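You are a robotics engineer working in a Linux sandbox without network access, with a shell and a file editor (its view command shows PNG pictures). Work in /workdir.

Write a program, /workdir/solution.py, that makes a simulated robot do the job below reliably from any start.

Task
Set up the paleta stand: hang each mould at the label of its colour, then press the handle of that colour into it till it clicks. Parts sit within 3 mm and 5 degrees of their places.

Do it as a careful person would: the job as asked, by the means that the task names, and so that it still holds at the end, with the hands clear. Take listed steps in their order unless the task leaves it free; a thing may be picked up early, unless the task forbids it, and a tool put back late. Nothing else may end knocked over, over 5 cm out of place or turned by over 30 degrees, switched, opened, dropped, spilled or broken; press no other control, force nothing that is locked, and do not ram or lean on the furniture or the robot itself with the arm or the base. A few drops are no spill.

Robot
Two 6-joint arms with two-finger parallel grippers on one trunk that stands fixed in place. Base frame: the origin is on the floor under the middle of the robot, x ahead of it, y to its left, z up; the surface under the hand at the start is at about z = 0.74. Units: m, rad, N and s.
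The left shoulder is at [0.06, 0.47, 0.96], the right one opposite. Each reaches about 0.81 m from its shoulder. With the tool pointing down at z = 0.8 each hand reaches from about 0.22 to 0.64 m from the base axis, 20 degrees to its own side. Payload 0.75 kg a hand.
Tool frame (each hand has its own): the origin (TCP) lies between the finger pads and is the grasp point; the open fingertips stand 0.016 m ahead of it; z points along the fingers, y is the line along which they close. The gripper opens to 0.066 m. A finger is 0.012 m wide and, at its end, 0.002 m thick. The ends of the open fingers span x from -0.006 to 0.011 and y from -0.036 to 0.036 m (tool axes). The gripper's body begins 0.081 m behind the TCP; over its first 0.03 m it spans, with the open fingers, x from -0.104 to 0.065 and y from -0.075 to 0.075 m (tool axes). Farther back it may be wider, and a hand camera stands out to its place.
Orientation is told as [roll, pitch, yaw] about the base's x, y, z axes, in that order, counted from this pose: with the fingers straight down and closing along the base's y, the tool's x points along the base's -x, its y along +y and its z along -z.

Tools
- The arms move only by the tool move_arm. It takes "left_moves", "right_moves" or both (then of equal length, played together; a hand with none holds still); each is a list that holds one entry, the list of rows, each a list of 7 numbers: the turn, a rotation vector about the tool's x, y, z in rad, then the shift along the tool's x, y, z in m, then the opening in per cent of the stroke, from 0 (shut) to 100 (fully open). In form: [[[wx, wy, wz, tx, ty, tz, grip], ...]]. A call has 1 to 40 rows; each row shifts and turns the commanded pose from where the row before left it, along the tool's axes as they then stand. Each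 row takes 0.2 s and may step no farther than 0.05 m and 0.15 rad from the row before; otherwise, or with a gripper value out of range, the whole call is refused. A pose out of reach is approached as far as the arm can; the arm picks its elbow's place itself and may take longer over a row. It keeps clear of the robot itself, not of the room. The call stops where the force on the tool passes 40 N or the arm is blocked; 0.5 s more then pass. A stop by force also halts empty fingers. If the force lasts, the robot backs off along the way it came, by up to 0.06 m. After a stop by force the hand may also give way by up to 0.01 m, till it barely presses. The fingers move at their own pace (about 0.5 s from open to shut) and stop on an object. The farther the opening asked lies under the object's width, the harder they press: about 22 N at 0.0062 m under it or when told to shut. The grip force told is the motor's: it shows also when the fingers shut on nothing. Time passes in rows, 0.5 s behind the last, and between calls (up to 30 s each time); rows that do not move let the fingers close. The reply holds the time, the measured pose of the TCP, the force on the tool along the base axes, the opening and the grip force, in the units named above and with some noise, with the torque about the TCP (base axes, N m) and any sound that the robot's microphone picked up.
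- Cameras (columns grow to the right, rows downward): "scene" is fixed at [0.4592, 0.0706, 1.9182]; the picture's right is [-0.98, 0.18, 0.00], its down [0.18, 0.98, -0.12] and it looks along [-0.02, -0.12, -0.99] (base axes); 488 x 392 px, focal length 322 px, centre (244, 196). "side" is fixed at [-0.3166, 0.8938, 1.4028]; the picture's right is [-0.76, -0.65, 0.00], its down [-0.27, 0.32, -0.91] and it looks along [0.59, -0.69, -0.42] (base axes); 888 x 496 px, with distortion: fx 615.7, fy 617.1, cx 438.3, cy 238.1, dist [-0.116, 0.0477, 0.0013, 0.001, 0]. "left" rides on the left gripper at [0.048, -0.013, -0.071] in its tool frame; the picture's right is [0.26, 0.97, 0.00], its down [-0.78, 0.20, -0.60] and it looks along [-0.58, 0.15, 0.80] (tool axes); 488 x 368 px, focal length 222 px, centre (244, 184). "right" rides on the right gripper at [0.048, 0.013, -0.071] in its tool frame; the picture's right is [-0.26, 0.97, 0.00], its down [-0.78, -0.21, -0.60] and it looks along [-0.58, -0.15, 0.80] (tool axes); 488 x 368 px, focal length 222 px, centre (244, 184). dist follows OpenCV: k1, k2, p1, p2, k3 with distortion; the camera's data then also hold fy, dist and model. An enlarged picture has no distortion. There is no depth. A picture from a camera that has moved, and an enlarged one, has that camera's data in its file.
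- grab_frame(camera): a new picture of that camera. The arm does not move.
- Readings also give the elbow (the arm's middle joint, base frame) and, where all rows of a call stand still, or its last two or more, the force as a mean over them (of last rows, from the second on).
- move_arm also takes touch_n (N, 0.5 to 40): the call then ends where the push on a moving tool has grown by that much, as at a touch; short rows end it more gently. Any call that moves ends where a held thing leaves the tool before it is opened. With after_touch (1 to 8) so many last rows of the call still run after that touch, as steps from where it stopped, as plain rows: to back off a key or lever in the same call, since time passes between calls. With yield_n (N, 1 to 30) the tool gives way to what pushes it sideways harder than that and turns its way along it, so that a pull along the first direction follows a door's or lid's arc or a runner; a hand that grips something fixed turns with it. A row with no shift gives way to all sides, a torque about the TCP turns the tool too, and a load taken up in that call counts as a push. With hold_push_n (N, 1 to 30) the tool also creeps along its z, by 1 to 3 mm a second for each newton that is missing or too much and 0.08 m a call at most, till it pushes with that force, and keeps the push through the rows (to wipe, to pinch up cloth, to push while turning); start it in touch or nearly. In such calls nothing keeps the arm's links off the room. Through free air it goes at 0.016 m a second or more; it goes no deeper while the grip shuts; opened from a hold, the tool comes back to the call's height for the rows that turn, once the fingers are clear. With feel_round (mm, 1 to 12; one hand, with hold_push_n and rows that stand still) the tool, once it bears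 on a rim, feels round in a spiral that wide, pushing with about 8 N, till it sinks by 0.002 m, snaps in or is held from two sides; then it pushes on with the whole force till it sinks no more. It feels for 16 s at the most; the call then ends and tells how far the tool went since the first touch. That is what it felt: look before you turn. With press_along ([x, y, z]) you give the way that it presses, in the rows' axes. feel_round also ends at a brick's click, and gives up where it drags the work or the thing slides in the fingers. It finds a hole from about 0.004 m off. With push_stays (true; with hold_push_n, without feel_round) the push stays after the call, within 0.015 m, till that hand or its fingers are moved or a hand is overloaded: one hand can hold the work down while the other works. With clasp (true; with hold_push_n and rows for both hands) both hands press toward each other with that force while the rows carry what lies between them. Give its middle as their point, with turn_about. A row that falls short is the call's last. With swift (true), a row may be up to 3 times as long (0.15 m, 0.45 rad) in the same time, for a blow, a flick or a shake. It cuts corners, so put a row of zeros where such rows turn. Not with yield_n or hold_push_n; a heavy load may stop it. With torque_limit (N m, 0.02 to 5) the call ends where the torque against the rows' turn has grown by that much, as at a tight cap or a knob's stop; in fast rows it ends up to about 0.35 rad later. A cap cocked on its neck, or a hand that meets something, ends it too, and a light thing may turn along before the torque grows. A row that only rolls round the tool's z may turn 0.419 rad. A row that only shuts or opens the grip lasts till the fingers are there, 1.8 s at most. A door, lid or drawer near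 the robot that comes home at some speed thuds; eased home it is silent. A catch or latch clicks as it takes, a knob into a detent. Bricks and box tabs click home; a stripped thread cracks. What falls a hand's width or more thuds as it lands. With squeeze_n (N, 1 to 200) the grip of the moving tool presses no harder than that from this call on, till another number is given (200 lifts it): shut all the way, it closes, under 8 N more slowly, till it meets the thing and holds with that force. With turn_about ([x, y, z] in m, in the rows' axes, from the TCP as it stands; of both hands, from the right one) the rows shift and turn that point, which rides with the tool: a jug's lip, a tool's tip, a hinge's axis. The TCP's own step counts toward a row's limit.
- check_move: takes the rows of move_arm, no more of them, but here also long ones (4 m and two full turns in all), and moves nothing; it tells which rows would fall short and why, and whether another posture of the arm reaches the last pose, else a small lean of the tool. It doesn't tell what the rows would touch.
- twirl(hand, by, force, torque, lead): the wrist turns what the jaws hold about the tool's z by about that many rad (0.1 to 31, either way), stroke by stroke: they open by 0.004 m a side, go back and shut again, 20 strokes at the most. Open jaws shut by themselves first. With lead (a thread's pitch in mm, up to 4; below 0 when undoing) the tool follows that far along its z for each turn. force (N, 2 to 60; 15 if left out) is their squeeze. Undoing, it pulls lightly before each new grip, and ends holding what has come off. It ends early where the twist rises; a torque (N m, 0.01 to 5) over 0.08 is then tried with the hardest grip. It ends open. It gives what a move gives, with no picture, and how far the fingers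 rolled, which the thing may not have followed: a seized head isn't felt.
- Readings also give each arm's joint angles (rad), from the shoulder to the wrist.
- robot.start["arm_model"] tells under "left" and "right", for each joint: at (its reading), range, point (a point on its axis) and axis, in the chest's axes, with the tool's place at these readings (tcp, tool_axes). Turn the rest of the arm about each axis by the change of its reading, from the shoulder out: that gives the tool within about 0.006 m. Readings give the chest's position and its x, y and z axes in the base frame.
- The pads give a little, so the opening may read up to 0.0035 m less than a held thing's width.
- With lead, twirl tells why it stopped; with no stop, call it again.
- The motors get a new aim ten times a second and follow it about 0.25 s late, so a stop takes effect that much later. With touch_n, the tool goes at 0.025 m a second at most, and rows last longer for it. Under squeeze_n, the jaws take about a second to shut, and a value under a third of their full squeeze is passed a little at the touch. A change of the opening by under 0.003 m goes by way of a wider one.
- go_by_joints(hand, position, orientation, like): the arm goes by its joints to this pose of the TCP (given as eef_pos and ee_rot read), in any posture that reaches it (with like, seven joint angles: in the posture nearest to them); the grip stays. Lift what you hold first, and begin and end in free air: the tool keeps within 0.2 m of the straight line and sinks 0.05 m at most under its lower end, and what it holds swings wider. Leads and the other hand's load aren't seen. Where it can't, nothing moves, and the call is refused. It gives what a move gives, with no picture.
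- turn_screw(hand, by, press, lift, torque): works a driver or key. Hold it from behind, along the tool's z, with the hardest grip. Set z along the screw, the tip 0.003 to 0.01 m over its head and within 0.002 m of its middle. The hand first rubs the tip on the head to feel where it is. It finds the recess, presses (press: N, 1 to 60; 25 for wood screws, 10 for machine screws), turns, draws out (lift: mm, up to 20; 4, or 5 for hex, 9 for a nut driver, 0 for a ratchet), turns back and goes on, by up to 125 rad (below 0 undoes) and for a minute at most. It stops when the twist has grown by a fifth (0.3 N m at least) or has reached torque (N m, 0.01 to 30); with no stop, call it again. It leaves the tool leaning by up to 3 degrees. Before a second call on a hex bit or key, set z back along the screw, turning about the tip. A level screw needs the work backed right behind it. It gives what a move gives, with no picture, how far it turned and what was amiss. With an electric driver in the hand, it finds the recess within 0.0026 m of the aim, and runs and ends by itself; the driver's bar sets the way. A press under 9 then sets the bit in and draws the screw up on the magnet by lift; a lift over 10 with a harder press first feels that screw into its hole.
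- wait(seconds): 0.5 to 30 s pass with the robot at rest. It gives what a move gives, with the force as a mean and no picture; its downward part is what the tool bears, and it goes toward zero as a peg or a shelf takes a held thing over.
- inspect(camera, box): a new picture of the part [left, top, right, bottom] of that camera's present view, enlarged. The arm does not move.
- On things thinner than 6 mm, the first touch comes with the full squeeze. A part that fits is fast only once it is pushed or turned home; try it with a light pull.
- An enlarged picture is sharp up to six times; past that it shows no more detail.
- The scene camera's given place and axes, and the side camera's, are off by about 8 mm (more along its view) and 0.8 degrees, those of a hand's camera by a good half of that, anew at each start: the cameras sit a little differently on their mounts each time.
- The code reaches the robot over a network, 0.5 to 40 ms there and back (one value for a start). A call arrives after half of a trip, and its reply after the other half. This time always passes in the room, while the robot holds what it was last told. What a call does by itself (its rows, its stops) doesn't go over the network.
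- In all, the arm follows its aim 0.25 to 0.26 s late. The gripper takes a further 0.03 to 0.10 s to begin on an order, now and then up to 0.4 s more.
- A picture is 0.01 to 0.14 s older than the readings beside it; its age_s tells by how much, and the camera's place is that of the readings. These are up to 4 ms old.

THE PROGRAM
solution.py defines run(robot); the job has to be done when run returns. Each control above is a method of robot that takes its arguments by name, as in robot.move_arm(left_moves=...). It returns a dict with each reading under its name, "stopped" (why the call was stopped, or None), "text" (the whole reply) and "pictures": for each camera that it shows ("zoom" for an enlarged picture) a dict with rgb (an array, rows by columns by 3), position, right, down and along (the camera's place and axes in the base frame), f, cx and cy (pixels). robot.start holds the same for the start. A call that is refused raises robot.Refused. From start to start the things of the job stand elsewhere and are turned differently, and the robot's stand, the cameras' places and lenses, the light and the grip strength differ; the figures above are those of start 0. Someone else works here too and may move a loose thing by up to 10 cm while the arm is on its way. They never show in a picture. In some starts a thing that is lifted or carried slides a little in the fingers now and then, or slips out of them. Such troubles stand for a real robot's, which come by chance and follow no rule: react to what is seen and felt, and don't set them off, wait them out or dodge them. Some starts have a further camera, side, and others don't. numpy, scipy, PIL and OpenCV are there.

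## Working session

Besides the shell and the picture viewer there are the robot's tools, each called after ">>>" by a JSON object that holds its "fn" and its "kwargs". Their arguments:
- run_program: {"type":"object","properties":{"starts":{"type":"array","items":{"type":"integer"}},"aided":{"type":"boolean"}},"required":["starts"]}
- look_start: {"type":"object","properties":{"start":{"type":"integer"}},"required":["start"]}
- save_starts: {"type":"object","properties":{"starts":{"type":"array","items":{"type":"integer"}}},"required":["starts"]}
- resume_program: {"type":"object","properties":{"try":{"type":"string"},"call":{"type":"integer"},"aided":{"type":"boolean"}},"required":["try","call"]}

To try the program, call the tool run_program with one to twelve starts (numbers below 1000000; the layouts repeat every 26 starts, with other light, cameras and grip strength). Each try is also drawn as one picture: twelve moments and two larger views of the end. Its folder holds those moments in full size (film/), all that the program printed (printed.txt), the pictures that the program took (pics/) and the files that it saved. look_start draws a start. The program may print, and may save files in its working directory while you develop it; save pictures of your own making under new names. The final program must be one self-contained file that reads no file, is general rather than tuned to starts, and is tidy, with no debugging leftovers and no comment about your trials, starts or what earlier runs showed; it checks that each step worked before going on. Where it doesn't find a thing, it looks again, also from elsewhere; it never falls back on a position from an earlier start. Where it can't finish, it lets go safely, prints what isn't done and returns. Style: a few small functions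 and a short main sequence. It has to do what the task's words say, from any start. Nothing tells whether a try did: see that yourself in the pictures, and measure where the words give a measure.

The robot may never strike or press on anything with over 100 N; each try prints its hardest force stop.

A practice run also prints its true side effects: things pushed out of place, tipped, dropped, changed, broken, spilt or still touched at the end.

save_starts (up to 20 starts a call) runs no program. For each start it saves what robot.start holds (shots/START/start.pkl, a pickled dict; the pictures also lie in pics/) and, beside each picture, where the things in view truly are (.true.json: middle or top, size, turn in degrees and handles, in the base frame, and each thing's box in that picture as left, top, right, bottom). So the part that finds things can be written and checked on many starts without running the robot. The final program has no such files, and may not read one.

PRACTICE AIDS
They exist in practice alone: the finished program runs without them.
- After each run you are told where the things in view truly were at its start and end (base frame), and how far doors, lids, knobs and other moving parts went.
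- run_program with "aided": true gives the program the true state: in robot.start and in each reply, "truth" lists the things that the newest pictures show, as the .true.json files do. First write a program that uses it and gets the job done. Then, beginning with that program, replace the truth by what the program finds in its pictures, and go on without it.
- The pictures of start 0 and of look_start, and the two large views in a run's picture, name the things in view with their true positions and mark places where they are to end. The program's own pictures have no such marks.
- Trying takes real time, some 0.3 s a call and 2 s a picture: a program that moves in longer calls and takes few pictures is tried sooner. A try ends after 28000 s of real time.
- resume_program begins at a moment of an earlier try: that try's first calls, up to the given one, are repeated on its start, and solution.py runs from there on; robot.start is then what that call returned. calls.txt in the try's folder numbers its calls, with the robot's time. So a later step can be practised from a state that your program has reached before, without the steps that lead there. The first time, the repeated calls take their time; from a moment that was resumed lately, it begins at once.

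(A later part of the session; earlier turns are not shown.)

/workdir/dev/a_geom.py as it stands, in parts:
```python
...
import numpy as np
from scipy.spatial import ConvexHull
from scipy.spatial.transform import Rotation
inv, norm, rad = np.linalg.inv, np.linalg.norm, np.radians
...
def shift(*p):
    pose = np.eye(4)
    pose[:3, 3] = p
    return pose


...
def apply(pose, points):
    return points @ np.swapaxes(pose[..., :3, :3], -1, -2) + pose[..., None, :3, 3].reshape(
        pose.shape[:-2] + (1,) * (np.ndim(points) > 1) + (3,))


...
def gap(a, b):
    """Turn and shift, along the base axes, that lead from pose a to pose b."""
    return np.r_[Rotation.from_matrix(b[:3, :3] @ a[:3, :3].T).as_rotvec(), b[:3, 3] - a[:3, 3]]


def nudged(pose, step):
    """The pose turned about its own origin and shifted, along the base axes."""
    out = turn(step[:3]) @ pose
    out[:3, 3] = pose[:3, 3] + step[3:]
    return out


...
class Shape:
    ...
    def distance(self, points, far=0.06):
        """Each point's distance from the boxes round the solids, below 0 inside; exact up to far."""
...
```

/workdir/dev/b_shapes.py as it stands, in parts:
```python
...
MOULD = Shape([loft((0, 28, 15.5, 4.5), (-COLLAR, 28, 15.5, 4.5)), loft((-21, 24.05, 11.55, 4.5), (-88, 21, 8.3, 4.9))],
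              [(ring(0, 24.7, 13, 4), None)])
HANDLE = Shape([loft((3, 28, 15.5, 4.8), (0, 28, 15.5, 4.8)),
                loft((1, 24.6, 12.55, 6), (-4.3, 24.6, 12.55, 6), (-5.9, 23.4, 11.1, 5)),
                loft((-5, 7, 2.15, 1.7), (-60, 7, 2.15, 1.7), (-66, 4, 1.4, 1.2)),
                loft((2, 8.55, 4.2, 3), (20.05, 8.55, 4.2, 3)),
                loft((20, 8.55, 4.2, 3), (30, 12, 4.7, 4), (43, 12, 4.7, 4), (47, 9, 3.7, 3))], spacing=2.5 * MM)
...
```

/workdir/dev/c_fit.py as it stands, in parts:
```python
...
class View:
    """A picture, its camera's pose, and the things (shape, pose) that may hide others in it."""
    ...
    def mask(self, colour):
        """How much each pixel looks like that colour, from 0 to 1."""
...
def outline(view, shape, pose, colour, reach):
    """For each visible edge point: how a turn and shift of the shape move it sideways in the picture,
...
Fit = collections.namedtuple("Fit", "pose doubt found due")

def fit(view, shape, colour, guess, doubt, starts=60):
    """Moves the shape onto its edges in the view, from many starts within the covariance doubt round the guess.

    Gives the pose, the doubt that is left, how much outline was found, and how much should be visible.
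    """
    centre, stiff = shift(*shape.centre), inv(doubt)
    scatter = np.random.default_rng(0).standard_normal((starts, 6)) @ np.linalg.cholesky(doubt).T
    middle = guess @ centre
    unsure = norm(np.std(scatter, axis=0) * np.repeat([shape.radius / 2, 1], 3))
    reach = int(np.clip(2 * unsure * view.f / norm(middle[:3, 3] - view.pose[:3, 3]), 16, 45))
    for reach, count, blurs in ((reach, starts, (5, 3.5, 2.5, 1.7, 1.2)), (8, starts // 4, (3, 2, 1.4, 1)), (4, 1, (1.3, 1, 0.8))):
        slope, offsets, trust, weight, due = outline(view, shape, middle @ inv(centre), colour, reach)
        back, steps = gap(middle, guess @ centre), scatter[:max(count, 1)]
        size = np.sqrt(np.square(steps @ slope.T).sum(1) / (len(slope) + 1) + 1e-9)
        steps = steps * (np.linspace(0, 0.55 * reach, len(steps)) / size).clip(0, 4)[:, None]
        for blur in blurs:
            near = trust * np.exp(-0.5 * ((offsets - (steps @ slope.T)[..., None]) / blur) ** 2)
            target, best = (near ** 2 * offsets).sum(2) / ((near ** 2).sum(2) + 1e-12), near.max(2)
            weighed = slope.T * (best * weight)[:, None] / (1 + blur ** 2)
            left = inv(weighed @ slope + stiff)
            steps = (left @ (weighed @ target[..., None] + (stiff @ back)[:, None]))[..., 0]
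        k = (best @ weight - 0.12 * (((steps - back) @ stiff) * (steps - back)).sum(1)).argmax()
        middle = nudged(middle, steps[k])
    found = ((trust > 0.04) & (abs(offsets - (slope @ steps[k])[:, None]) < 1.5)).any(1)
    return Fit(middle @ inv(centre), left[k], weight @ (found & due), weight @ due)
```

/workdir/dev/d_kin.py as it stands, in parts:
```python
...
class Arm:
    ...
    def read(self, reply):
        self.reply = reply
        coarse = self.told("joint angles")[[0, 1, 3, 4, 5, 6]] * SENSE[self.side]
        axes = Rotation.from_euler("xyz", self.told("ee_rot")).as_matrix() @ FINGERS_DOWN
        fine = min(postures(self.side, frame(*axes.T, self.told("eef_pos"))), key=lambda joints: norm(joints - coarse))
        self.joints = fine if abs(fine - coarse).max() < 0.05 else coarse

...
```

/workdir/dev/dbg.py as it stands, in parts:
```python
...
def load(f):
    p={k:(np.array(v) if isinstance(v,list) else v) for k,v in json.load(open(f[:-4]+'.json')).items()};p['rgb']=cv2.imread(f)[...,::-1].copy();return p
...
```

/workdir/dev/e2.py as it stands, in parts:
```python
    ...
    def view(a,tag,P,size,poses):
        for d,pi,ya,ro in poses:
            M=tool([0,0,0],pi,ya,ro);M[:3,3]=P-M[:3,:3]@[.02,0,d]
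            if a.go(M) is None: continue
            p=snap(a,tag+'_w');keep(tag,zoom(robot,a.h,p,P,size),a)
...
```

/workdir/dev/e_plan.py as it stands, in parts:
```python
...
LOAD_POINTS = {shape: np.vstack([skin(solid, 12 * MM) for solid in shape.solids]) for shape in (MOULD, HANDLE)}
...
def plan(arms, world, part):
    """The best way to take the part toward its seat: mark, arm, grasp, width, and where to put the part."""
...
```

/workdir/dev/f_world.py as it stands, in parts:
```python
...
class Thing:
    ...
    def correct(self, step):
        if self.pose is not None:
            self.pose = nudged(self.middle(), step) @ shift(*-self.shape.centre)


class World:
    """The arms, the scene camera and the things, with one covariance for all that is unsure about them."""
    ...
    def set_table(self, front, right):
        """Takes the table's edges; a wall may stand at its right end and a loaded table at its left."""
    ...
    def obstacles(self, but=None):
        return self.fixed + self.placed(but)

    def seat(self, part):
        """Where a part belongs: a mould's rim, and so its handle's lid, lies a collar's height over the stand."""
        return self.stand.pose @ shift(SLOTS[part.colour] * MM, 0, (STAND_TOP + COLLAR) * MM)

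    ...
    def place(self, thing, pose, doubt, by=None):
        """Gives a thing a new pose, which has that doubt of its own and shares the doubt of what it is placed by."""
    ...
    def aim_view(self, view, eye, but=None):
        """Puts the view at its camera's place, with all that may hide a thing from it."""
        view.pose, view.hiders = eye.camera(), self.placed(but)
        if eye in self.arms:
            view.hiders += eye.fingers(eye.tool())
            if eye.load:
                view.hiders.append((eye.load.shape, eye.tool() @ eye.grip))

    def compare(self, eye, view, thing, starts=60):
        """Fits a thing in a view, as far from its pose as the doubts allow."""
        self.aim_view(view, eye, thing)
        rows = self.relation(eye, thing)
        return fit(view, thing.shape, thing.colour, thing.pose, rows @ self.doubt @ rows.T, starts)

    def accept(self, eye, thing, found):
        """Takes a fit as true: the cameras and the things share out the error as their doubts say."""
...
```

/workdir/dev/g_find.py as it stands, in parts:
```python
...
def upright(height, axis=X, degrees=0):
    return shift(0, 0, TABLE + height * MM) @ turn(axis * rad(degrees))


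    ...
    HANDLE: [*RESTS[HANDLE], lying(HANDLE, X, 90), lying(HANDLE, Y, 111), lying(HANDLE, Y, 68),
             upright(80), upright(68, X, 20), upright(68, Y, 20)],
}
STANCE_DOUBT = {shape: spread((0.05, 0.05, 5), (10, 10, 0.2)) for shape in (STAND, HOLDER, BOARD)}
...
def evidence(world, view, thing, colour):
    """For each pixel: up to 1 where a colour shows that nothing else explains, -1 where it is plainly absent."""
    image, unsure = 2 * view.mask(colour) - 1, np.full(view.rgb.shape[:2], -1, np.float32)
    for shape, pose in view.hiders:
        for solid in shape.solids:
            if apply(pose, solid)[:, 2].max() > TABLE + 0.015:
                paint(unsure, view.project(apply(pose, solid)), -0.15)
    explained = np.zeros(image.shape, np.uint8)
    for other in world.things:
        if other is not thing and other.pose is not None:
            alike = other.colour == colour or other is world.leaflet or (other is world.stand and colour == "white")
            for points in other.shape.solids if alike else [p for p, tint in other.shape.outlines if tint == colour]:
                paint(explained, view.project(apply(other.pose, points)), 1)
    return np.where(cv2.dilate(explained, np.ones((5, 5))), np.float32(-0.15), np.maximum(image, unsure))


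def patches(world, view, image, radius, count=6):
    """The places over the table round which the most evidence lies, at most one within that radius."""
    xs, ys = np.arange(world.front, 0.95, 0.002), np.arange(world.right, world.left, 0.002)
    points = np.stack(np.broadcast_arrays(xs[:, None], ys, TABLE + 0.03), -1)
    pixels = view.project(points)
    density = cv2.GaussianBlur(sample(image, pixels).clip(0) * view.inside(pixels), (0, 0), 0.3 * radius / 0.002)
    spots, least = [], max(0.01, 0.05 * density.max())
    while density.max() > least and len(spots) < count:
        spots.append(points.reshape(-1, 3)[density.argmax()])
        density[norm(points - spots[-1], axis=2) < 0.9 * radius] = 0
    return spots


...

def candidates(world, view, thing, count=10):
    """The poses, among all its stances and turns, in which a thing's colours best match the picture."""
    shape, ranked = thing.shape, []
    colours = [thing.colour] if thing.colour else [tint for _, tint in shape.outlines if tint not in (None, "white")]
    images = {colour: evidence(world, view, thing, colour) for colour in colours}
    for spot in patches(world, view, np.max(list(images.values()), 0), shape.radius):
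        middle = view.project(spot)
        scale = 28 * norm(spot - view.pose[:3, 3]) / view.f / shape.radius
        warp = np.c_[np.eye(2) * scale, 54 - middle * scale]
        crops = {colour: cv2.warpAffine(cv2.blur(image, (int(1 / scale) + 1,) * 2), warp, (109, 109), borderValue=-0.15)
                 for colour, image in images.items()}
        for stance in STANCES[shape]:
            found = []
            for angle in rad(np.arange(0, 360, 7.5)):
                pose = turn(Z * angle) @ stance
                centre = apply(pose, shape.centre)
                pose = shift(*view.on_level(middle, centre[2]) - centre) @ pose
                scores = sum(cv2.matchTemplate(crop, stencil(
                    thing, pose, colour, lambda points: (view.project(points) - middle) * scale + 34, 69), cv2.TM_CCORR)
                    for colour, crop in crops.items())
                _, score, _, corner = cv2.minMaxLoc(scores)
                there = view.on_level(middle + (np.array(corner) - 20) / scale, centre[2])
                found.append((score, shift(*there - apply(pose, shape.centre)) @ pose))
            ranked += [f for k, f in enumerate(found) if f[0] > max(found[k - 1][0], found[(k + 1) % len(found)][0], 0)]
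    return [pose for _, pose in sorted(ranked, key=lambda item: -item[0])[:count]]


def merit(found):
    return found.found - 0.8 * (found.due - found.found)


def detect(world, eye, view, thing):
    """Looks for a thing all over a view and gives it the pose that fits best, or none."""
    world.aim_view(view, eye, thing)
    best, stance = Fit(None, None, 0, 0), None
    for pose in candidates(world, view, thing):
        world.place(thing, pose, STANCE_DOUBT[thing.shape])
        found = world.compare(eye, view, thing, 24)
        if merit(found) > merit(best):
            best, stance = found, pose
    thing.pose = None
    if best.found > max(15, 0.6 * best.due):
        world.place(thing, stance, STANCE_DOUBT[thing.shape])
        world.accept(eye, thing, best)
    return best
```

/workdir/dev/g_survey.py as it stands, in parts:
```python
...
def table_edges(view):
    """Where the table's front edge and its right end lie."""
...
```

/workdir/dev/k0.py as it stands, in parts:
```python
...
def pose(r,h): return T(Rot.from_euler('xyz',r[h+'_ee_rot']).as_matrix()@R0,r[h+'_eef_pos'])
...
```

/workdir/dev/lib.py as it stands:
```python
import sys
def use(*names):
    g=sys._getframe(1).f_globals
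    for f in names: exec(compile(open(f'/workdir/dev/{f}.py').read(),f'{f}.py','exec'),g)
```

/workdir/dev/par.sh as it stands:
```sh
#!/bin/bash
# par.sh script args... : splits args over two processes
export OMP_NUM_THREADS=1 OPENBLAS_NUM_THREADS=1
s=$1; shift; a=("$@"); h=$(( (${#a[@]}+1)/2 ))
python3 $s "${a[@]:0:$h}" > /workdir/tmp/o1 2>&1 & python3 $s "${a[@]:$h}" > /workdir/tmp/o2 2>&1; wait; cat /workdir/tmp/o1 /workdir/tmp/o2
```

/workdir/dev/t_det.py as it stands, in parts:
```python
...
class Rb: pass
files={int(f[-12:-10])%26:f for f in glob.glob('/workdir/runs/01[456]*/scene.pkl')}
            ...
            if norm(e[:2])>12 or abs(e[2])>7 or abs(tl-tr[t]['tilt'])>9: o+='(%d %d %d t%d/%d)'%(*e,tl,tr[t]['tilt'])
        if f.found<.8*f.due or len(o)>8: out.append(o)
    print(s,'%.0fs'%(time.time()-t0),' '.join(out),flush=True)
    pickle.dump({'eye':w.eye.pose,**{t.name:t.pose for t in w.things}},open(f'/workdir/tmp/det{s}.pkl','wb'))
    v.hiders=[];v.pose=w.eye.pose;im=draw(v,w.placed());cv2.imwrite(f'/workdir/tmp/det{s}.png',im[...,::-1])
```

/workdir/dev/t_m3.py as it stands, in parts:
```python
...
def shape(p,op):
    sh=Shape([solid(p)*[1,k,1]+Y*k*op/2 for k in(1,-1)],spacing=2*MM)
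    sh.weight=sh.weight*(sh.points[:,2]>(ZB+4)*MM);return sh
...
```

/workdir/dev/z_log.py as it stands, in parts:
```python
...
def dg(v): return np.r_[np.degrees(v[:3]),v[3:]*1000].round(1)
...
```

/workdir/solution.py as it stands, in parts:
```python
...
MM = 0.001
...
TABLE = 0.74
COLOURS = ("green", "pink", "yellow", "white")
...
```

View /workdir/tmp/a.png

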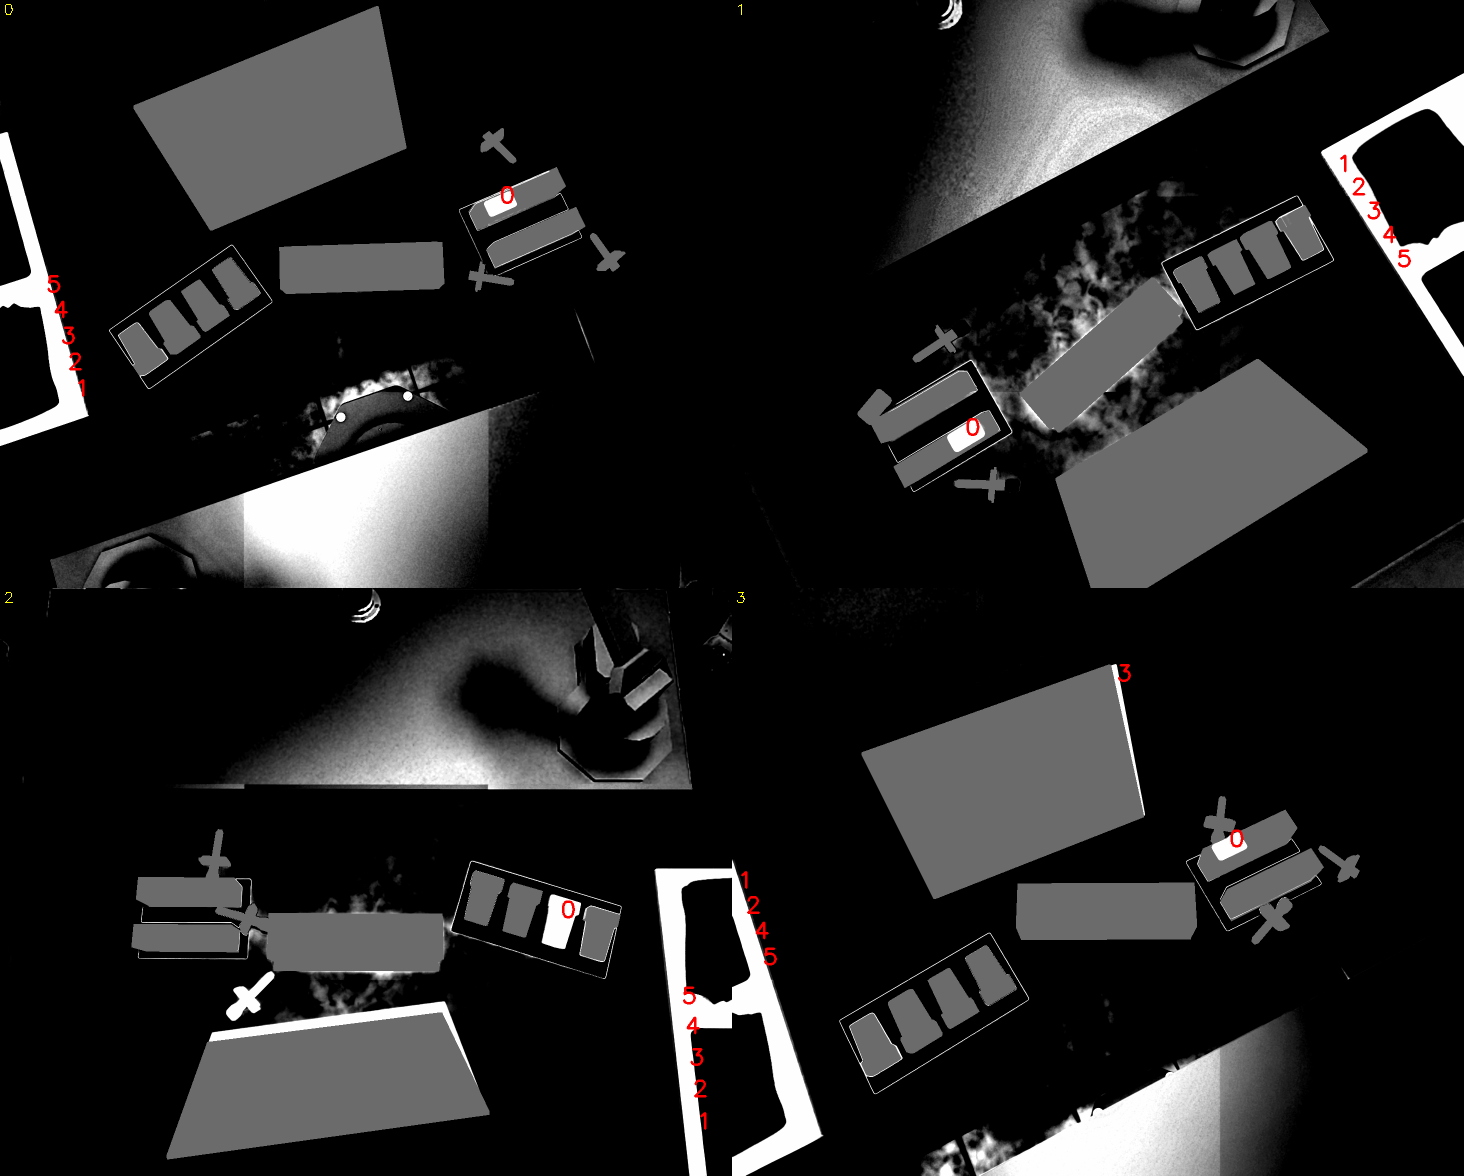

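```bash
cd /workdir/dev; python3 - <<'E'
g=open('g_find.py').read()
g=g.replace("np.arange(world.front, 0.95, 0.002), np.arange(world.right, world.left, 0.002)","np.arange(world.front, 0.95, 0.002), np.arange(world.right, world.left - 0.04, 0.002)")
g=g.replace('''    thing.pose = None
    if best.found > max(15, 0.6 * best.due):
        world.place(thing, stance, STANCE_DOUBT[thing.shape])
        world.accept(eye, thing, best)
    return best
''','''    if stance is not None:
        centre = shift(*thing.shape.centre)
        level = gap(stance @ centre, best.pose @ centre) * [0, 0, 1, 1, 1, 0]
        world.place(thing, nudged(stance @ centre, level) @ inv(centre), STANCE_DOUBT[thing.shape])
        best = max(best, world.compare(eye, view, thing), key=merit)
    if best.found > max(15, 0.6 * best.due):
        world.accept(eye, thing, best)
    else:
        thing.pose = None
    return best
''')
open('g_find.py','w').write(g)
c=open('c_fit.py').read()
a=c.index('def fit(')
c=c[:a]+'''def fit(view, shape, colour, guess, doubt, starts=60):
    """Moves the shape onto its edges in the view, from many starts within the covariance doubt round the guess.

    A seventh unknown is how far blur has swollen the outline. Gives the pose, the doubt that is left,
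    how much outline was found, and how much should be visible.
    """
    centre, stiff = shift(*shape.centre), block_diag(inv(doubt), 0.35 ** -2)
    scatter = np.random.default_rng(0).standard_normal((starts, 7)) @ np.linalg.cholesky(inv(stiff)).T
    middle = guess @ centre
    unsure = norm(np.std(scatter[:, :6], axis=0) * np.repeat([shape.radius / 2, 1], 3))
    reach = int(np.clip(2 * unsure * view.f / norm(middle[:3, 3] - view.pose[:3, 3]), 16, 45))
    for reach, count, blurs in ((reach, starts, (5, 3.5, 2.5, 1.7, 1.2)), (8, starts // 4, (3, 2, 1.4, 1)), (4, 1, (1.3, 1, 0.8))):
        slope, offsets, trust, weight, due = outline(view, shape, middle @ inv(centre), colour, reach)
        slope, back, steps = np.c_[slope, due], np.r_[gap(middle, guess @ centre), 0], scatter[:max(count, 1)]
        size = np.sqrt(np.square(steps @ slope.T).sum(1) / (len(slope) + 1) + 1e-9)
        steps = steps * (np.linspace(0, 0.55 * reach, len(steps)) / size).clip(0, 4)[:, None]
        for blur in blurs:
            near = trust * np.exp(-0.5 * ((offsets - (steps @ slope.T)[..., None]) / blur) ** 2)
            target, best = (near ** 2 * offsets).sum(2) / ((near ** 2).sum(2) + 1e-12), near.max(2)
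            weighed = slope.T * (best * weight)[:, None] / (1 + blur ** 2)
            left = inv(weighed @ slope + stiff)
            steps = (left @ (weighed @ target[..., None] + (stiff @ back)[:, None]))[..., 0]
        k = (best @ weight - 0.12 * (((steps - back) @ stiff) * (steps - back)).sum(1)).argmax()
        middle = nudged(middle, steps[k, :6])
    found = ((trust > 0.04) & (abs(offsets - (slope @ steps[k])[:, None]) < 1.5)).any(1)
    return Fit(middle @ inv(centre), left[k, :6, :6], weight @ (found & due), weight @ due)
'''
open('c_fit.py','w').write(c)
a=open('a_geom.py').read().replace('from scipy.spatial import ConvexHull','from scipy.linalg import block_diag\nfrom scipy.spatial import ConvexHull');open('a_geom.py','w').write(a)
E
./par.sh t_det.py $(seq 0 25)
```

```text
0 18s 
1 18s st:0.80 wm:0.99(-1 2 -9 t87/90) gh:0.97(2 5 13 t1/5)
2 17s 
3 19s ho:0.77 wm:1.00(3 1 -11 t90/90)
4 18s ph:0.98(-6 3 11 t106/105)
5 21s ho:0.77 bo:0.79 yh:0.75 wh:1.00(4 -1 12 t1/2)
6 18s st:0.78 ho:0.76 wm:0.92(0 3 -10 t88/90)
7 17s wm:0.77 ph:0.94(-2 -2 -3 t92/105)
8 18s ym:1.00(2 0 -9 t86/90) gh:0.99(-5 -1 -7 t109/110) ph:0.98(-4 -2 -3 t93/105) yh:0.87(-1 -2 -4 t79/90)
9 17s yh:0.98(0 -4 -8 t100/100)
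10 18s gh:0.99(1 -1 -5 t26/12)
11 17s 
12 17s st:0.79 gm:0.99(4 3 -10 t84/90) pm:1.00(5 3 -10 t85/90) wm:0.98(5 3 -10 t84/90) yh:0.88(-2 1 2 t99/90)
13 18s 
14 17s ho:0.74 gh:0.83(0 -4 1 t20/4) yh:0.85(5 1 12 t4/4)
15 18s st:0.68 pm:0.78 wh:0.97(1 5 11 t101/105)
16 17s pm:1.00(-1 6 -11 t89/90)
17 20s pm:0.92(1 5 -11 t88/90) ym:0.97(0 4 -11 t89/90) gh:0.95(-3 2 12 t100/105)
18 21s wm:0.89(0 5 -11 t90/90)
19 17s ph:1.00(7 -1 2 t13/3)
20 16s gh:0.89(-3 9 13 t6/6) ph:1.00(0 -5 -8 t89/92) wh:1.00(0 -3 -8 t83/82)
21 16s 
22 18s pm:1.00(0 4 -8 t89/90)
23 17s gm:0.99(3 5 -9 t88/90) pm:0.99(6 4 -8 t89/90) ym:1.00(1 5 -9 t88/90) wm:0.96(4 4 -8 t89/90)
24 15s yh:1.00(3 2 12 t9/10)
25 18s ym:0.90(2 0 -10 t87/90)
```

```bash
cd /workdir/dev; python3 - <<'E'
g=open('g_find.py').read()
a=g.index('def merit');b=g.index('def detect')
g=g[:a]+'''def merit(world, thing, found):
    """Counts outline that was found, less what is missing and how far a part would float or be sunk."""
    astray = 0
    if thing.shape in LOAD_POINTS:
        points = apply(found.pose, LOAD_POINTS[thing.shape])
        clear = distance(points, [item for item in world.obstacles() if item[0] not in LOAD_POINTS])
        stick = (LOAD_POINTS[thing.shape][:, 2] < -6 * MM) & (thing.shape is HANDLE)
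        astray = max(clear.min(), -clear[~stick].min(), TABLE - points[:, 2].min(), 2 * MM)
    return found.found - 0.8 * (found.due - found.found) - astray / MM


def detect(world, eye, view, thing):
    """Looks for a thing all over a view and gives it the pose that fits best, or none; tells whether there is one."""
    def attempt(stance, starts):
        world.place(thing, stance, STANCE_DOUBT[thing.shape])
        found = world.compare(eye, view, thing, starts)
        level = gap(thing.middle(), found.pose @ shift(*thing.shape.centre)) * [0, 0, 1, 1, 1, 0]
        thing.correct(level)
        return merit(world, thing, found), found, thing.pose

    world.aim_view(view, eye, thing)
    tries = sorted((attempt(stance, 24) for stance in candidates(world, view, thing)), key=lambda t: -t[0])
    tries += [attempt(stance, 60) for _, _, stance in tries[:2]]
    thing.pose = None
    for _, found, stance in sorted(tries, key=lambda t: -t[0])[:1]:
        if found.found > max(15, 0.6 * found.due):
            world.place(thing, stance, STANCE_DOUBT[thing.shape])
            world.accept(eye, thing, found)
    return found if tries else Fit(None,None,0,0)
'''
g=g.replace("count=10):\n    \"\"\"The poses","count=12):\n    \"\"\"The poses")
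open('g_find.py','w').write(g)
E
./par.sh t_det.py $(seq 0 25); python3 - <<'E'
import pickle,glob,numpy as np
R=[]
for f in glob.glob('/workdir/runs/01[456]*/scene.pkl'):
    for t in pickle.load(open(f,'rb'))['truth']:
        if 'paleta handle' in t['name']: R.append((round(t['tilt']),round(t['centre'][2]*1000-740)))
from collections import Counter
print(sorted(Counter(R).items()))
E
```

```text
0 28s 
1 26s st:0.80 wm:0.99(-1 2 -9 t87/90) gh:0.97(2 5 13 t1/5)
2 23s 
3 26s ho:0.77
4 27s ph:0.98(-6 3 11 t106/105)
5 27s ho:0.77 bo:0.79 yh:0.76 wh:1.00(4 -1 12 t1/2)
6 27s st:0.78 ho:0.77
7 27s wm:0.79 ph:0.95(-2 -2 -3 t92/105)
8 26s ym:0.99(2 0 -9 t86/90) yh:0.88(-1 -2 -4 t80/90)
9 26s 
10 27s gh:0.99(1 -1 -5 t26/12)
11 27s 
12 27s st:0.79 gm:0.99(4 3 -10 t84/90) pm:1.00(5 3 -10 t85/90) ym:0.97(3 3 -10 t83/90) wm:0.98(5 3 -10 t84/90) yh:0.88(-2 1 2 t99/90)
13 26s 
14 26s ho:0.74 yh:0.84(5 2 13 t4/4)
15 26s st:0.68 pm:0.78 wh:0.97(1 5 11 t101/105)
16 27s gm:1.00(-1 5 -11 t89/90) pm:1.00(-1 6 -11 t89/90) ym:1.00(-1 4 -11 t89/90) wm:0.95(-1 6 -11 t89/90)
17 28s gm:1.00(0 4 -12 t88/90) pm:0.92(1 5 -11 t88/90) ym:0.97(0 4 -11 t89/90) wm:0.94(1 4 -11 t88/90) gh:0.96(-3 1 11 t101/105)
18 27s gm:0.99(1 5 -11 t89/90) pm:0.96(0 5 -10 t90/90) ym:0.93(2 4 -12 t88/90) wm:0.90(0 5 -11 t90/90)
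19 26s ph:1.00(7 -1 2 t12/3) yh:1.00(2 0 13 t9/10)
20 25s gh:0.89(-3 9 13 t6/6) ph:0.96(-4 3 4 t106/92) wh:0.99(0 -3 -8 t82/82)
21 24s 
22 27s gm:1.00(-1 3 -9 t88/90) pm:1.00(0 4 -8 t89/90) ym:0.89(-1 3 -10 t88/90) wm:0.93(-1 3 -8 t88/90)
23 26s gm:0.99(3 5 -9 t88/90) pm:0.99(6 4 -9 t89/90) ym:1.00(2 4 -9 t88/90) wm:0.96(4 4 -8 t89/90)
24 22s ho:0.75 yh:1.00(4 2 12 t9/10)
25 25s ym:0.90(2 0 -10 t87/90)
[((0, 70), 1), ((0, 76), 20), ((2, 57), 1), ((3, 56), 1), ((4, 56), 2), ((5, 56), 1), ((6, 56), 1), ((10, 56), 2), ((12, 67), 1), ((78, 13), 3), ((82, 14), 1), ((82, 23), 1), ((83, 22), 1), ((90, 16), 13), ((92, 24), 1), ((98, 17), 1), ((98, 30), 1), ((100, 23), 1), ((103, 18), 1), ((105, 18), 47), ((110, 24), 1), ((112, 31), 2)]
```

```bash
cd /workdir/dev; python3 - <<'E'
g=open('g_find.py').read()
g=g.replace("upright(80), upright(68, X, 20), upright(68, Y, 20)]","upright(85.5), upright(66), upright(66, X, 15), upright(66, Y, 15)]")
open('g_find.py','w').write(g)
E
cat > t_d2.py <<'E'
exec(open('t_det.py').read().split('for s in')[0])
s=int(sys.argv[1])
d=pickle.load(open(files[s],'rb'));rb=Rb();rb.start=pickle.load(open(f'/workdir/shots/{s}/start.pkl','rb'));rb.start['pictures']['scene']=d['scene']
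w=World(rb);v=View(d['scene']);w.set_table(*table_edges(v))
_m=merit
def merit(w,t,f):
    m=_m(w,t,f)
    if t.shape is MOULD: print('  %.1f %.1f/%.1f'%(m,f.found,f.due),dg(np.r_[0,0,0,(f.pose@shift(*t.shape.centre))[:3,3]])[3:],'prior z %.0f'%(t.middle()[2,3]*1000),np.sqrt(np.diag(f.doubt))[3:]*1000)
    return m
import cProfile,pstats
pr=cProfile.Profile();pr.enable()
for t in [w.leaflet,w.stand,w.holder,w.board,w.moulds['green'],w.handles['green']]:
    e0=w.eye.pose;detect(w,w.eye,v,t);print(t.name,dg(gap(e0,w.eye.pose)),t.middle()[:3,3]*1000)
pr.disable();pstats.Stats(pr).sort_stats('tottime').print_stats(8)
print([t['centre'] for t in d['truth'] if 'green' in t['name']])
E
OMP_NUM_THREADS=1 python3 t_d2.py 16
```

```text
leaflet [-0.  -0.1  0.  -1.   0.8 -7.4] [ 755.57 -165.89  871.99]
stand [-0.2 -0.4  0.1 -2.7  1.6 -0.5] [ 539.99 -141.46  779.04]
holder [-0.3  0.1 -0.   1.2  2.2  1.8] [ 464.04 -424.24  779.98]Traceback (most recent call last):
  File "/workdir/dev/t_d2.py", line 13, in <module>
    e0=w.eye.pose;detect(w,w.eye,v,t);print(t.name,dg(gap(e0,w.eye.pose)),t.middle()[:3,3]*1000)
                                                                          ~~~~~~~~^^
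  File "f_world.py", line 13, in middle
    return self.pose @ shift(*self.shape.centre)
           ~~~~~~~~~~^~~~~~~~~~~~~~~~~~~~~~~~~~~
ValueError: matmul: Input operand 0 does not have enough dimensions (has 0, gufunc core with signature (n?,k),(k,m?)->(n?,m?) requires 1)
```

```bash
cd /workdir/dev; python3 - <<'E'
g=open('g_find.py').read()
g=g.replace('''    image, unsure = 2 * view.mask(colour) - 1, np.full(view.rgb.shape[:2], -1, np.float32)
''','''    image = 2 * view.mask(colour) - 1
    unsure = 0.85 * np.max([view.mask(other) for other in COLOURS], 0) * (colour == "teal") - 1
''')
open('g_find.py','w').write(g)
E
sed -i "s/len(o)>8/len(o)>7/" t_det.py; OMP_NUM_THREADS=1 python3 t_d2.py 16
```

```text
leaflet [-0.  -0.1  0.  -1.   0.8 -7.4] [ 755.57 -165.89  871.99]
stand [-0.2 -0.4  0.1 -2.7  1.6 -0.5] [ 539.99 -141.46  779.04]
holder [-0.3  0.1 -0.   1.2  2.2  1.8] [ 464.04 -424.24  779.98]
board [ 0.  -0.   0.  -0.  -0.2  0.5] [481.46 190.5  744.98]
  46.4 51.3/51.3 [476.8 160.  753.1] prior z 753 [0.69 1.79 3.96]
  89.8 94.6/94.6 [478.  156.7 761.9] prior z 763 [0.46 1.53 3.65]
  46.4 51.3/51.3 [476.8 159.9 753.2] prior z 753 [0.69 1.79 3.95]
  90.3 95.0/95.0 [478.  156.6 762. ] prior z 763 [0.45 1.53 3.65]
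  90.6 95.1/95.1 [478.  156.5 762.3] prior z 763 [0.45 1.53 3.64]
  55.6 60.5/60.5 [476.8 160.2 753.2] prior z 753 [0.64 1.69 3.9 ]
  20.6 56.3/96.3 [477.1 155.2 763.6] prior z 763 [0.55 1.65 3.83]
  -4.0 31.2/69.1 [475.1 160.2 753. ] prior z 753 [0.61 1.75 3.86]
  27.4 58.9/93.5 [477.2 155.1 763.6] prior z 763 [0.56 1.65 3.84]
  -4.8 30.5/68.7 [475.1 160.2 752.9] prior z 753 [0.62 1.75 3.87]
  -4.9 31.8/71.5 [473.4 160.8 753.2] prior z 753 [0.63 1.78 3.9 ]
  47.7 57.1/62.7 [478.7 161.2 765.1] prior z 766 [0.69 1.72 3.79]
  89.7 94.7/94.7 [478.  156.7 762. ] prior z 763 [0.46 1.54 3.67]
  89.7 94.7/94.7 [478.  156.7 762. ] prior z 763 [0.46 1.54 3.67]
green mould [ 0.   0.  -0.   0.  -0.1  0.1] [478.03 156.55 762.36]
green handle [ 0.  0.  0.  0. -0. -0.] [ 428.74 -471.52  816.38]
         1193357 function calls (1187116 primitive calls) in 9.425 seconds

   Ordered by: internal time
   List reduced from 282 to 8 due to restriction <8>

   ncalls  tottime  percall  cumtime  percall filename:lineno(function)
     4464    3.850    0.001    3.850    0.001 {matchTemplate}
    19292    0.934    0.000    0.934    0.000 {method 'reduce' of 'numpy.ufunc' objects}
       84    0.497    0.006    2.440    0.029 c_fit.py:132(fit)
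    34831    0.350    0.000    0.488    0.000 a_geom.py:38(apply)
      252    0.196    0.001    0.581    0.002 c_fit.py:90(edge_marks)
       45    0.189    0.004    0.189    0.004 {blur}
        6    0.184    0.031    6.861    1.144 g_find.py:65(candidates)


[[0.486, 0.142, 0.765], [0.434, -0.485, 0.816]]
```

```bash
cd /workdir/dev; sed -i "s/{'eye':w.eye.pose,/{'eye':w.eye.pose,'table':table_edges(View(d['scene'],w.eye.pose)),/" t_det.py; ./par.sh t_det.py $(seq 0 25)
cat > pl1.py <<'E'
from lib import use
use('a_geom','b_shapes','c_fit','d_kin','e_plan','f_world','truth','dbg')
class Rb: pass
def mkworld(s):
    rb=Rb();rb.start=pickle.load(open(f'/workdir/shots/{s}/start.pkl','rb'));w=World(rb);P=pickle.load(open(f'/workdir/tmp/det{s}.pkl','rb'))
    w.set_table(*P['table'])
    for t in w.things: t.pose=P[t.name]
    return w
def desc(G,wd): 
    return 'w%d p%d'%(wd*1000,np.degrees(np.arccos(np.clip(-G[2,2],-1,1))))+('^' if G[2,0]>0 else 'v')
if __name__=='__main__':
  for s in map(int,sys.argv[1:]):
    w=mkworld(s);out=[];t0=time.time()
    for grp in (w.moulds,w.handles):
        for c in ('pink','yellow','green','white'):
            p=grp[c];o=c[0].upper() if grp is w.handles else c[0]
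            for k in range(4):
                m,a,G,wd,pl=plan(w.arms,w,p)
                if not np.isfinite(m): o+=' FAIL';break
                o+=' %s%.0f %s'%(a.side[0],m,desc(G,wd))
                if pl is None:break
                p.pose=pl;o+=' >'
            p.pose=w.seat(p);out.append(o)
    print(s,'%.0fs'%(time.time()-t0),' | '.join(out),flush=True)
E
./par.sh pl1.py $(seq 0 25)
```

```text
0 27s 
1 26s st:0.80 wm:0.99(-1 2 -9 t87/90) gh:0.97(3 7 18 t2/5)
2 25s 
3 25s ho:0.77 wm:1.00(3 2 -11 t89/90) gh:0.95(1 21 35 t23/105)
4 27s ph:0.98(-6 3 12 t106/105)
5 26s ho:0.76 bo:0.79 yh:0.76 wh:1.00(5 -1 17 t1/2)
6 24s st:0.78 ho:0.76
7 28s wm:0.79
8 24s ym:0.99(2 0 -9 t86/90) yh:0.88(-1 -2 -4 t80/90)
9 28s 
10 27s gh:1.00(-4 0 8 t10/12)
11 28s 
12 27s st:0.79 yh:0.88(-2 1 2 t99/90) wh:1.00(-4 0 2 t9/0)
13 27s 
14 25s ho:0.74
15 24s st:0.68 pm:0.78 wh:0.97(1 5 11 t101/105)
16 26s 
17 26s gh:0.94(-2 2 12 t100/105)
18 26s 
19 25s 
20 26s ph:0.98(-4 3 4 t106/92) wh:0.99(0 -3 -8 t82/82)
21 20s 
22 26s 
23 28s 
24 26s ho:0.75
25 26s ym:0.90(2 0 -10 t87/90)
Still running in the background as job /tmp/bash_jobs.1000/bd977b125384 (pid 4463).
```

```bash
tail -26 /tmp/bash_jobs.1000/bd977b125384/stdout
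```

```text
0 22s p l-3 w56 p45^ | y l-37 w56 p75^ > r-4 w56 p37^ | g l-4 w56 p37^ | w l-9 w56 p90^ > r-3 w56 p67^ | P r-7 w14 p112v > l1 w24 p52^ | Y r-5 w24 p112^ > r2 w24 p22^ | G r-5 w14 p105^ > l2 w24 p29^ | W r2 w24 p0v
1 20s p l-7 w48 p97^ > r-0 w56 p67^ | y FAIL | g l-3 w56 p37^ | w l-10 w56 p82^ > r-3 w56 p29^ | P r-6 w24 p119v > r2 w24 p37^ | Y r-2 w24 p82^ | G r0 w24 p45^ | W r2 w24 p7v
2 32s p l-3 w56 p45^ | y l-5 w56 p45^ | g l-4 w56 p45^ | w l-36 w56 p119^ > l-34 w56 p119v > l-9 w56 p90v > r-3 w56 p67^ | P r2 w9 p37^ | Y r-6 w24 p90^ > r2 w24 p22^ | G r-5 w14 p75v > l2 w24 p29^ | W r-7 w14 p105v > r1 w24 p67^
3 21s p l-2 w56 p45^ | y l-8 w56 p45^ | g l-3 w56 p29^ | w l-11 w56 p90^ > r-3 w56 p45^ | P r-6 w14 p112^ > l1 w24 p67^ | Y r2 w9 p22^ | G r-3 w24 p52^ > l1 w24 p37^ | W r-6 w14 p105v > r1 w24 p75^
4 25s p l-3 w56 p37^ | y l-9 w48 p82v > r-2 w56 p37^ | g l-5 w56 p37^ | w l-9 w56 p29^ > r-3 w56 p45^ | P r-12 w9 p90v > r1 w24 p59^ | Y r-6 w24 p119v > r1 w24 p37^ | G r-2 w24 p59^ > l2 w24 p22^ | W r-7 w14 p112^ > r2 w24 p22^
5 23s p FAIL | y l-13 w56 p67v > r-4 w56 p29^ | g l-8 w48 p82^ > l-2 w56 p37^ | w l-12 w56 p119^ > r-5 w56 p52^ | P r-5 w14 p67^ > r1 w24 p45^ | Y r-3 w24 p82^ | G r2 w9 p14^ | W r2 w24 p0v
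6 23s p l-7 w48 p112^ > r0 w56 p29^ | y l-9 w56 p97^ > r-2 w56 p29^ | g l-9 w48 p97^ > r-2 w56 p29^ | w l-2 w56 p37^ | P r-5 w14 p82v > r2 w24 p29^ | Y r2 w24 p37^ | G r2 w24 p14v | W r-7 w14 p127v > l2 w24 p29^
7 37s p l-6 w48 p90^ > l0 w56 p29^ | y l-38 w56 p112v > FAIL | g l-10 w48 p112^ > l-3 w56 p45^ | w l-34 w56 p105v > l-34 w56 p90^ > l-34 w56 p29^ > l-12 w56 p52^ > | P r-6 w24 p112^ > r1 w24 p37^ | Y r-6 w14 p105v > r1 w24 p59^ | G r-4 w14 p82v > r2 w24 p37^ | W r2 w24 p0v
8 23s p l-6 w48 p82^ > r0 w56 p29^ | y l-13 w56 p59v > r-3 w56 p67^ | g l-4 w56 p37^ | w l-12 w56 p105^ > r-2 w56 p29^ | P r-6 w14 p112v > r1 w24 p75^ | Y r-2 w24 p82^ | G r-5 w14 p75^ > r1 w24 p45^ | W r-5 w14 p90v > r1 w24 p67^
9 23s p l-2 w56 p37^ | y l-5 w56 p45^ | g l-3 w56 p29^ | w l-6 w56 p52^ | P r-5 w14 p90^ > l2 w24 p29^ | Y r-7 w14 p112^ > l1 w24 p67^ | G r-6 w14 p75^ > l2 w24 p29^ | W r2 w24 p0v
10 15s p l-6 w48 p97^ > r-0 w56 p29^ | y l-9 w48 p75^ > r-2 w56 p29^ | g l-9 w48 p90^ > r-3 w56 p45^ | w FAIL | P r-7 w9 p90v > r2 w24 p29^ | Y r-2 w24 p82^ | G r1 w24 p45^ | W r-5 w14 p82^ > r2 w24 p29^
11 29s p l-3 w56 p45^ | y l-37 w48 p75^ > r-7 w56 p75v | g l-4 w56 p29^ | w l-35 w56 p97^ > l-36 w56 p112v > l-34 w56 p90v > l-9 w56 p90^ > | P r-5 w14 p82v > r2 w24 p22^ | Y r-5 w14 p97^ > r2 w24 p22^ | G FAIL | W r-6 w9 p90v > r2 w24 p22^
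12 14s p l-3 w56 p37^ | y l-10 w48 p90v > r-3 w56 p45^ | g l-8 w48 p105^ > l-2 w56 p37^ | w l-7 w56 p97^ > r-2 w56 p29^ | P r-5 w24 p105v > l1 w24 p45^ | Y r-4 w24 p75v | G r-4 w24 p97^ > l2 w24 p29^ | W r2 w24 p29^
13 19s p l-6 w48 p112^ > r0 w56 p37^ | y l-5 w56 p37^ | g l-9 w48 p97^ > r-2 w56 p29^ | w l-2 w56 p29^ | P r-5 w14 p90v > r2 w24 p37^ | Y r-5 w24 p82^ | G r-2 w24 p82^ | W r-3 w24 p52^ > l1 w24 p75^
14 26s p l-8 w48 p97^ > r0 w56 p29^ | y l-40 w48 p82v > l-7 w56 p105v > r-2 w56 p29^ | g l-9 w48 p75^ > r-2 w56 p29^ | w l-10 w56 p75v > r-3 w56 p67^ | P r-5 w14 p75v > r2 w24 p29^ | Y r2 w24 p7v | G r2 w24 p29^ | W r-6 w14 p105^ > r2 w24 p29^
15 29s p l-2 w56 p37^ | y l-7 w56 p45^ | g l-4 w56 p37^ | w l-35 w56 p112v > l-35 w56 p97v > r-7 w56 p90v > r-2 w56 p29^ | P r-4 w14 p82v > r2 w24 p22^ | Y r2 w24 p0v | G r2 w9 p29^ | W r-6 w9 p90v > r2 w24 p29^
16 22s p l-7 w48 p105^ > r0 w56 p29^ | y l-17 w56 p45v > r-5 w56 p67^ | g l-11 w48 p67^ > r-2 w56 p37^ | w FAIL | P r-5 w14 p82^ > r2 w24 p22^ | Y r-6 w14 p97v > r2 w24 p29^ | G r2 w24 p37^ | W r-2 w24 p105v > r2 w24 p29^
17 25s p l-3 w56 p37^ | y l-6 w56 p45^ | g l-9 w48 p82^ > l-3 w56 p45^ | w l-35 w56 p97^ > r-2 w56 p29^ | P r-6 w14 p97^ > l2 w24 p22^ | Y r-3 w24 p82^ | G r-9 w9 p90v > l0 w24 p75^ | W r-6 w14 p105^ > r1 w24 p67^
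18 28s p l-36 w48 p105^ > l-36 w56 p90v > FAIL | y r-10 w56 p67v | g r-13 w56 p52^ > r-2 w56 p29^ | w l-34 w56 p105v > l-38 w56 p97v > l-34 w56 p67^ > l-36 w48 p82v > | P r-4 w24 p82v | Y r2 w24 p0v | G r2 w24 p0v | W r-5 w14 p90v > r2 w24 p22^
19 31s p l-6 w48 p90^ > l0 w56 p29^ | y l-6 w56 p45^ | g l-4 w56 p52^ | w l-38 w56 p112v > l-34 w56 p97^ > l-7 w56 p75v > r-2 w56 p29^ | P r2 w9 p37^ | Y r2 w24 p22^ | G r-10 w9 p90v > l1 w24 p67^ | W r-4 w14 p90^ > r2 w24 p22^
20 19s p l-4 w56 p37^ | y l-10 w48 p75^ > r-3 w56 p37^ | g l-5 w56 p29^ | w FAIL | P r-8 w9 p90v > r0 w24 p59^ | Y r-5 w14 p97v > r2 w24 p29^ | G r-3 w24 p75^ > l1 w24 p52^ | W FAIL
21 16s p l-7 w48 p75v > r0 w56 p29^ | y r-6 w56 p45^ | g l-6 w56 p45^ | w l-10 w56 p59^ > r-3 w56 p67^ | P r2 w24 p0v | Y FAIL | G r-6 w14 p119v > r1 w24 p52^ | W r-4 w14 p75^ > r2 w24 p22^
22 32s p l-9 w48 p90v > l-2 w56 p45^ | y l-36 w48 p97v > l-34 w56 p90^ > l-34 w56 p97^ > l-34 w56 p90^ > | g l-8 w48 p75^ > l-2 w56 p37^ | w l-34 w56 p90v > l-34 w56 p90^ > l-34 w56 p97v > l-36 w56 p52v > | P r-4 w24 p97v > r1 w24 p45^ | Y r2 w24 p0v | G r-4 w24 p105v > r2 w24 p29^ | W r-4 w14 p82v > r2 w24 p29^
23 18s p l-3 w56 p45^ | y l-5 w56 p37^ | g l-10 w48 p82^ > l-3 w56 p37^ | w l-3 w56 p45^ | P r-6 w14 p105v > l2 w24 p29^ | Y r2 w9 p14v | G r-4 w24 p105^ > l2 w24 p22^ | W r-4 w24 p112v > r1 w24 p75^
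24 23s p l-3 w56 p45^ | y l-4 w56 p37^ | g l-9 w48 p75^ > l-2 w56 p45^ | w l-5 w56 p45^ | P FAIL | Y r2 w9 p7^ | G r-5 w14 p90v > l2 w24 p22^ | W r-5 w14 p97v > r1 w24 p52^
25 21s p l-4 w56 p52^ | y FAIL | g l-4 w56 p37^ | w l-9 w56 p119^ > r-3 w56 p37^ | P r-5 w14 p90v > l2 w24 p29^ | Y r-5 w24 p127v > r1 w24 p52^ | G r-4 w24 p97v > l2 w24 p22^ | W r2 w9 p7^
```

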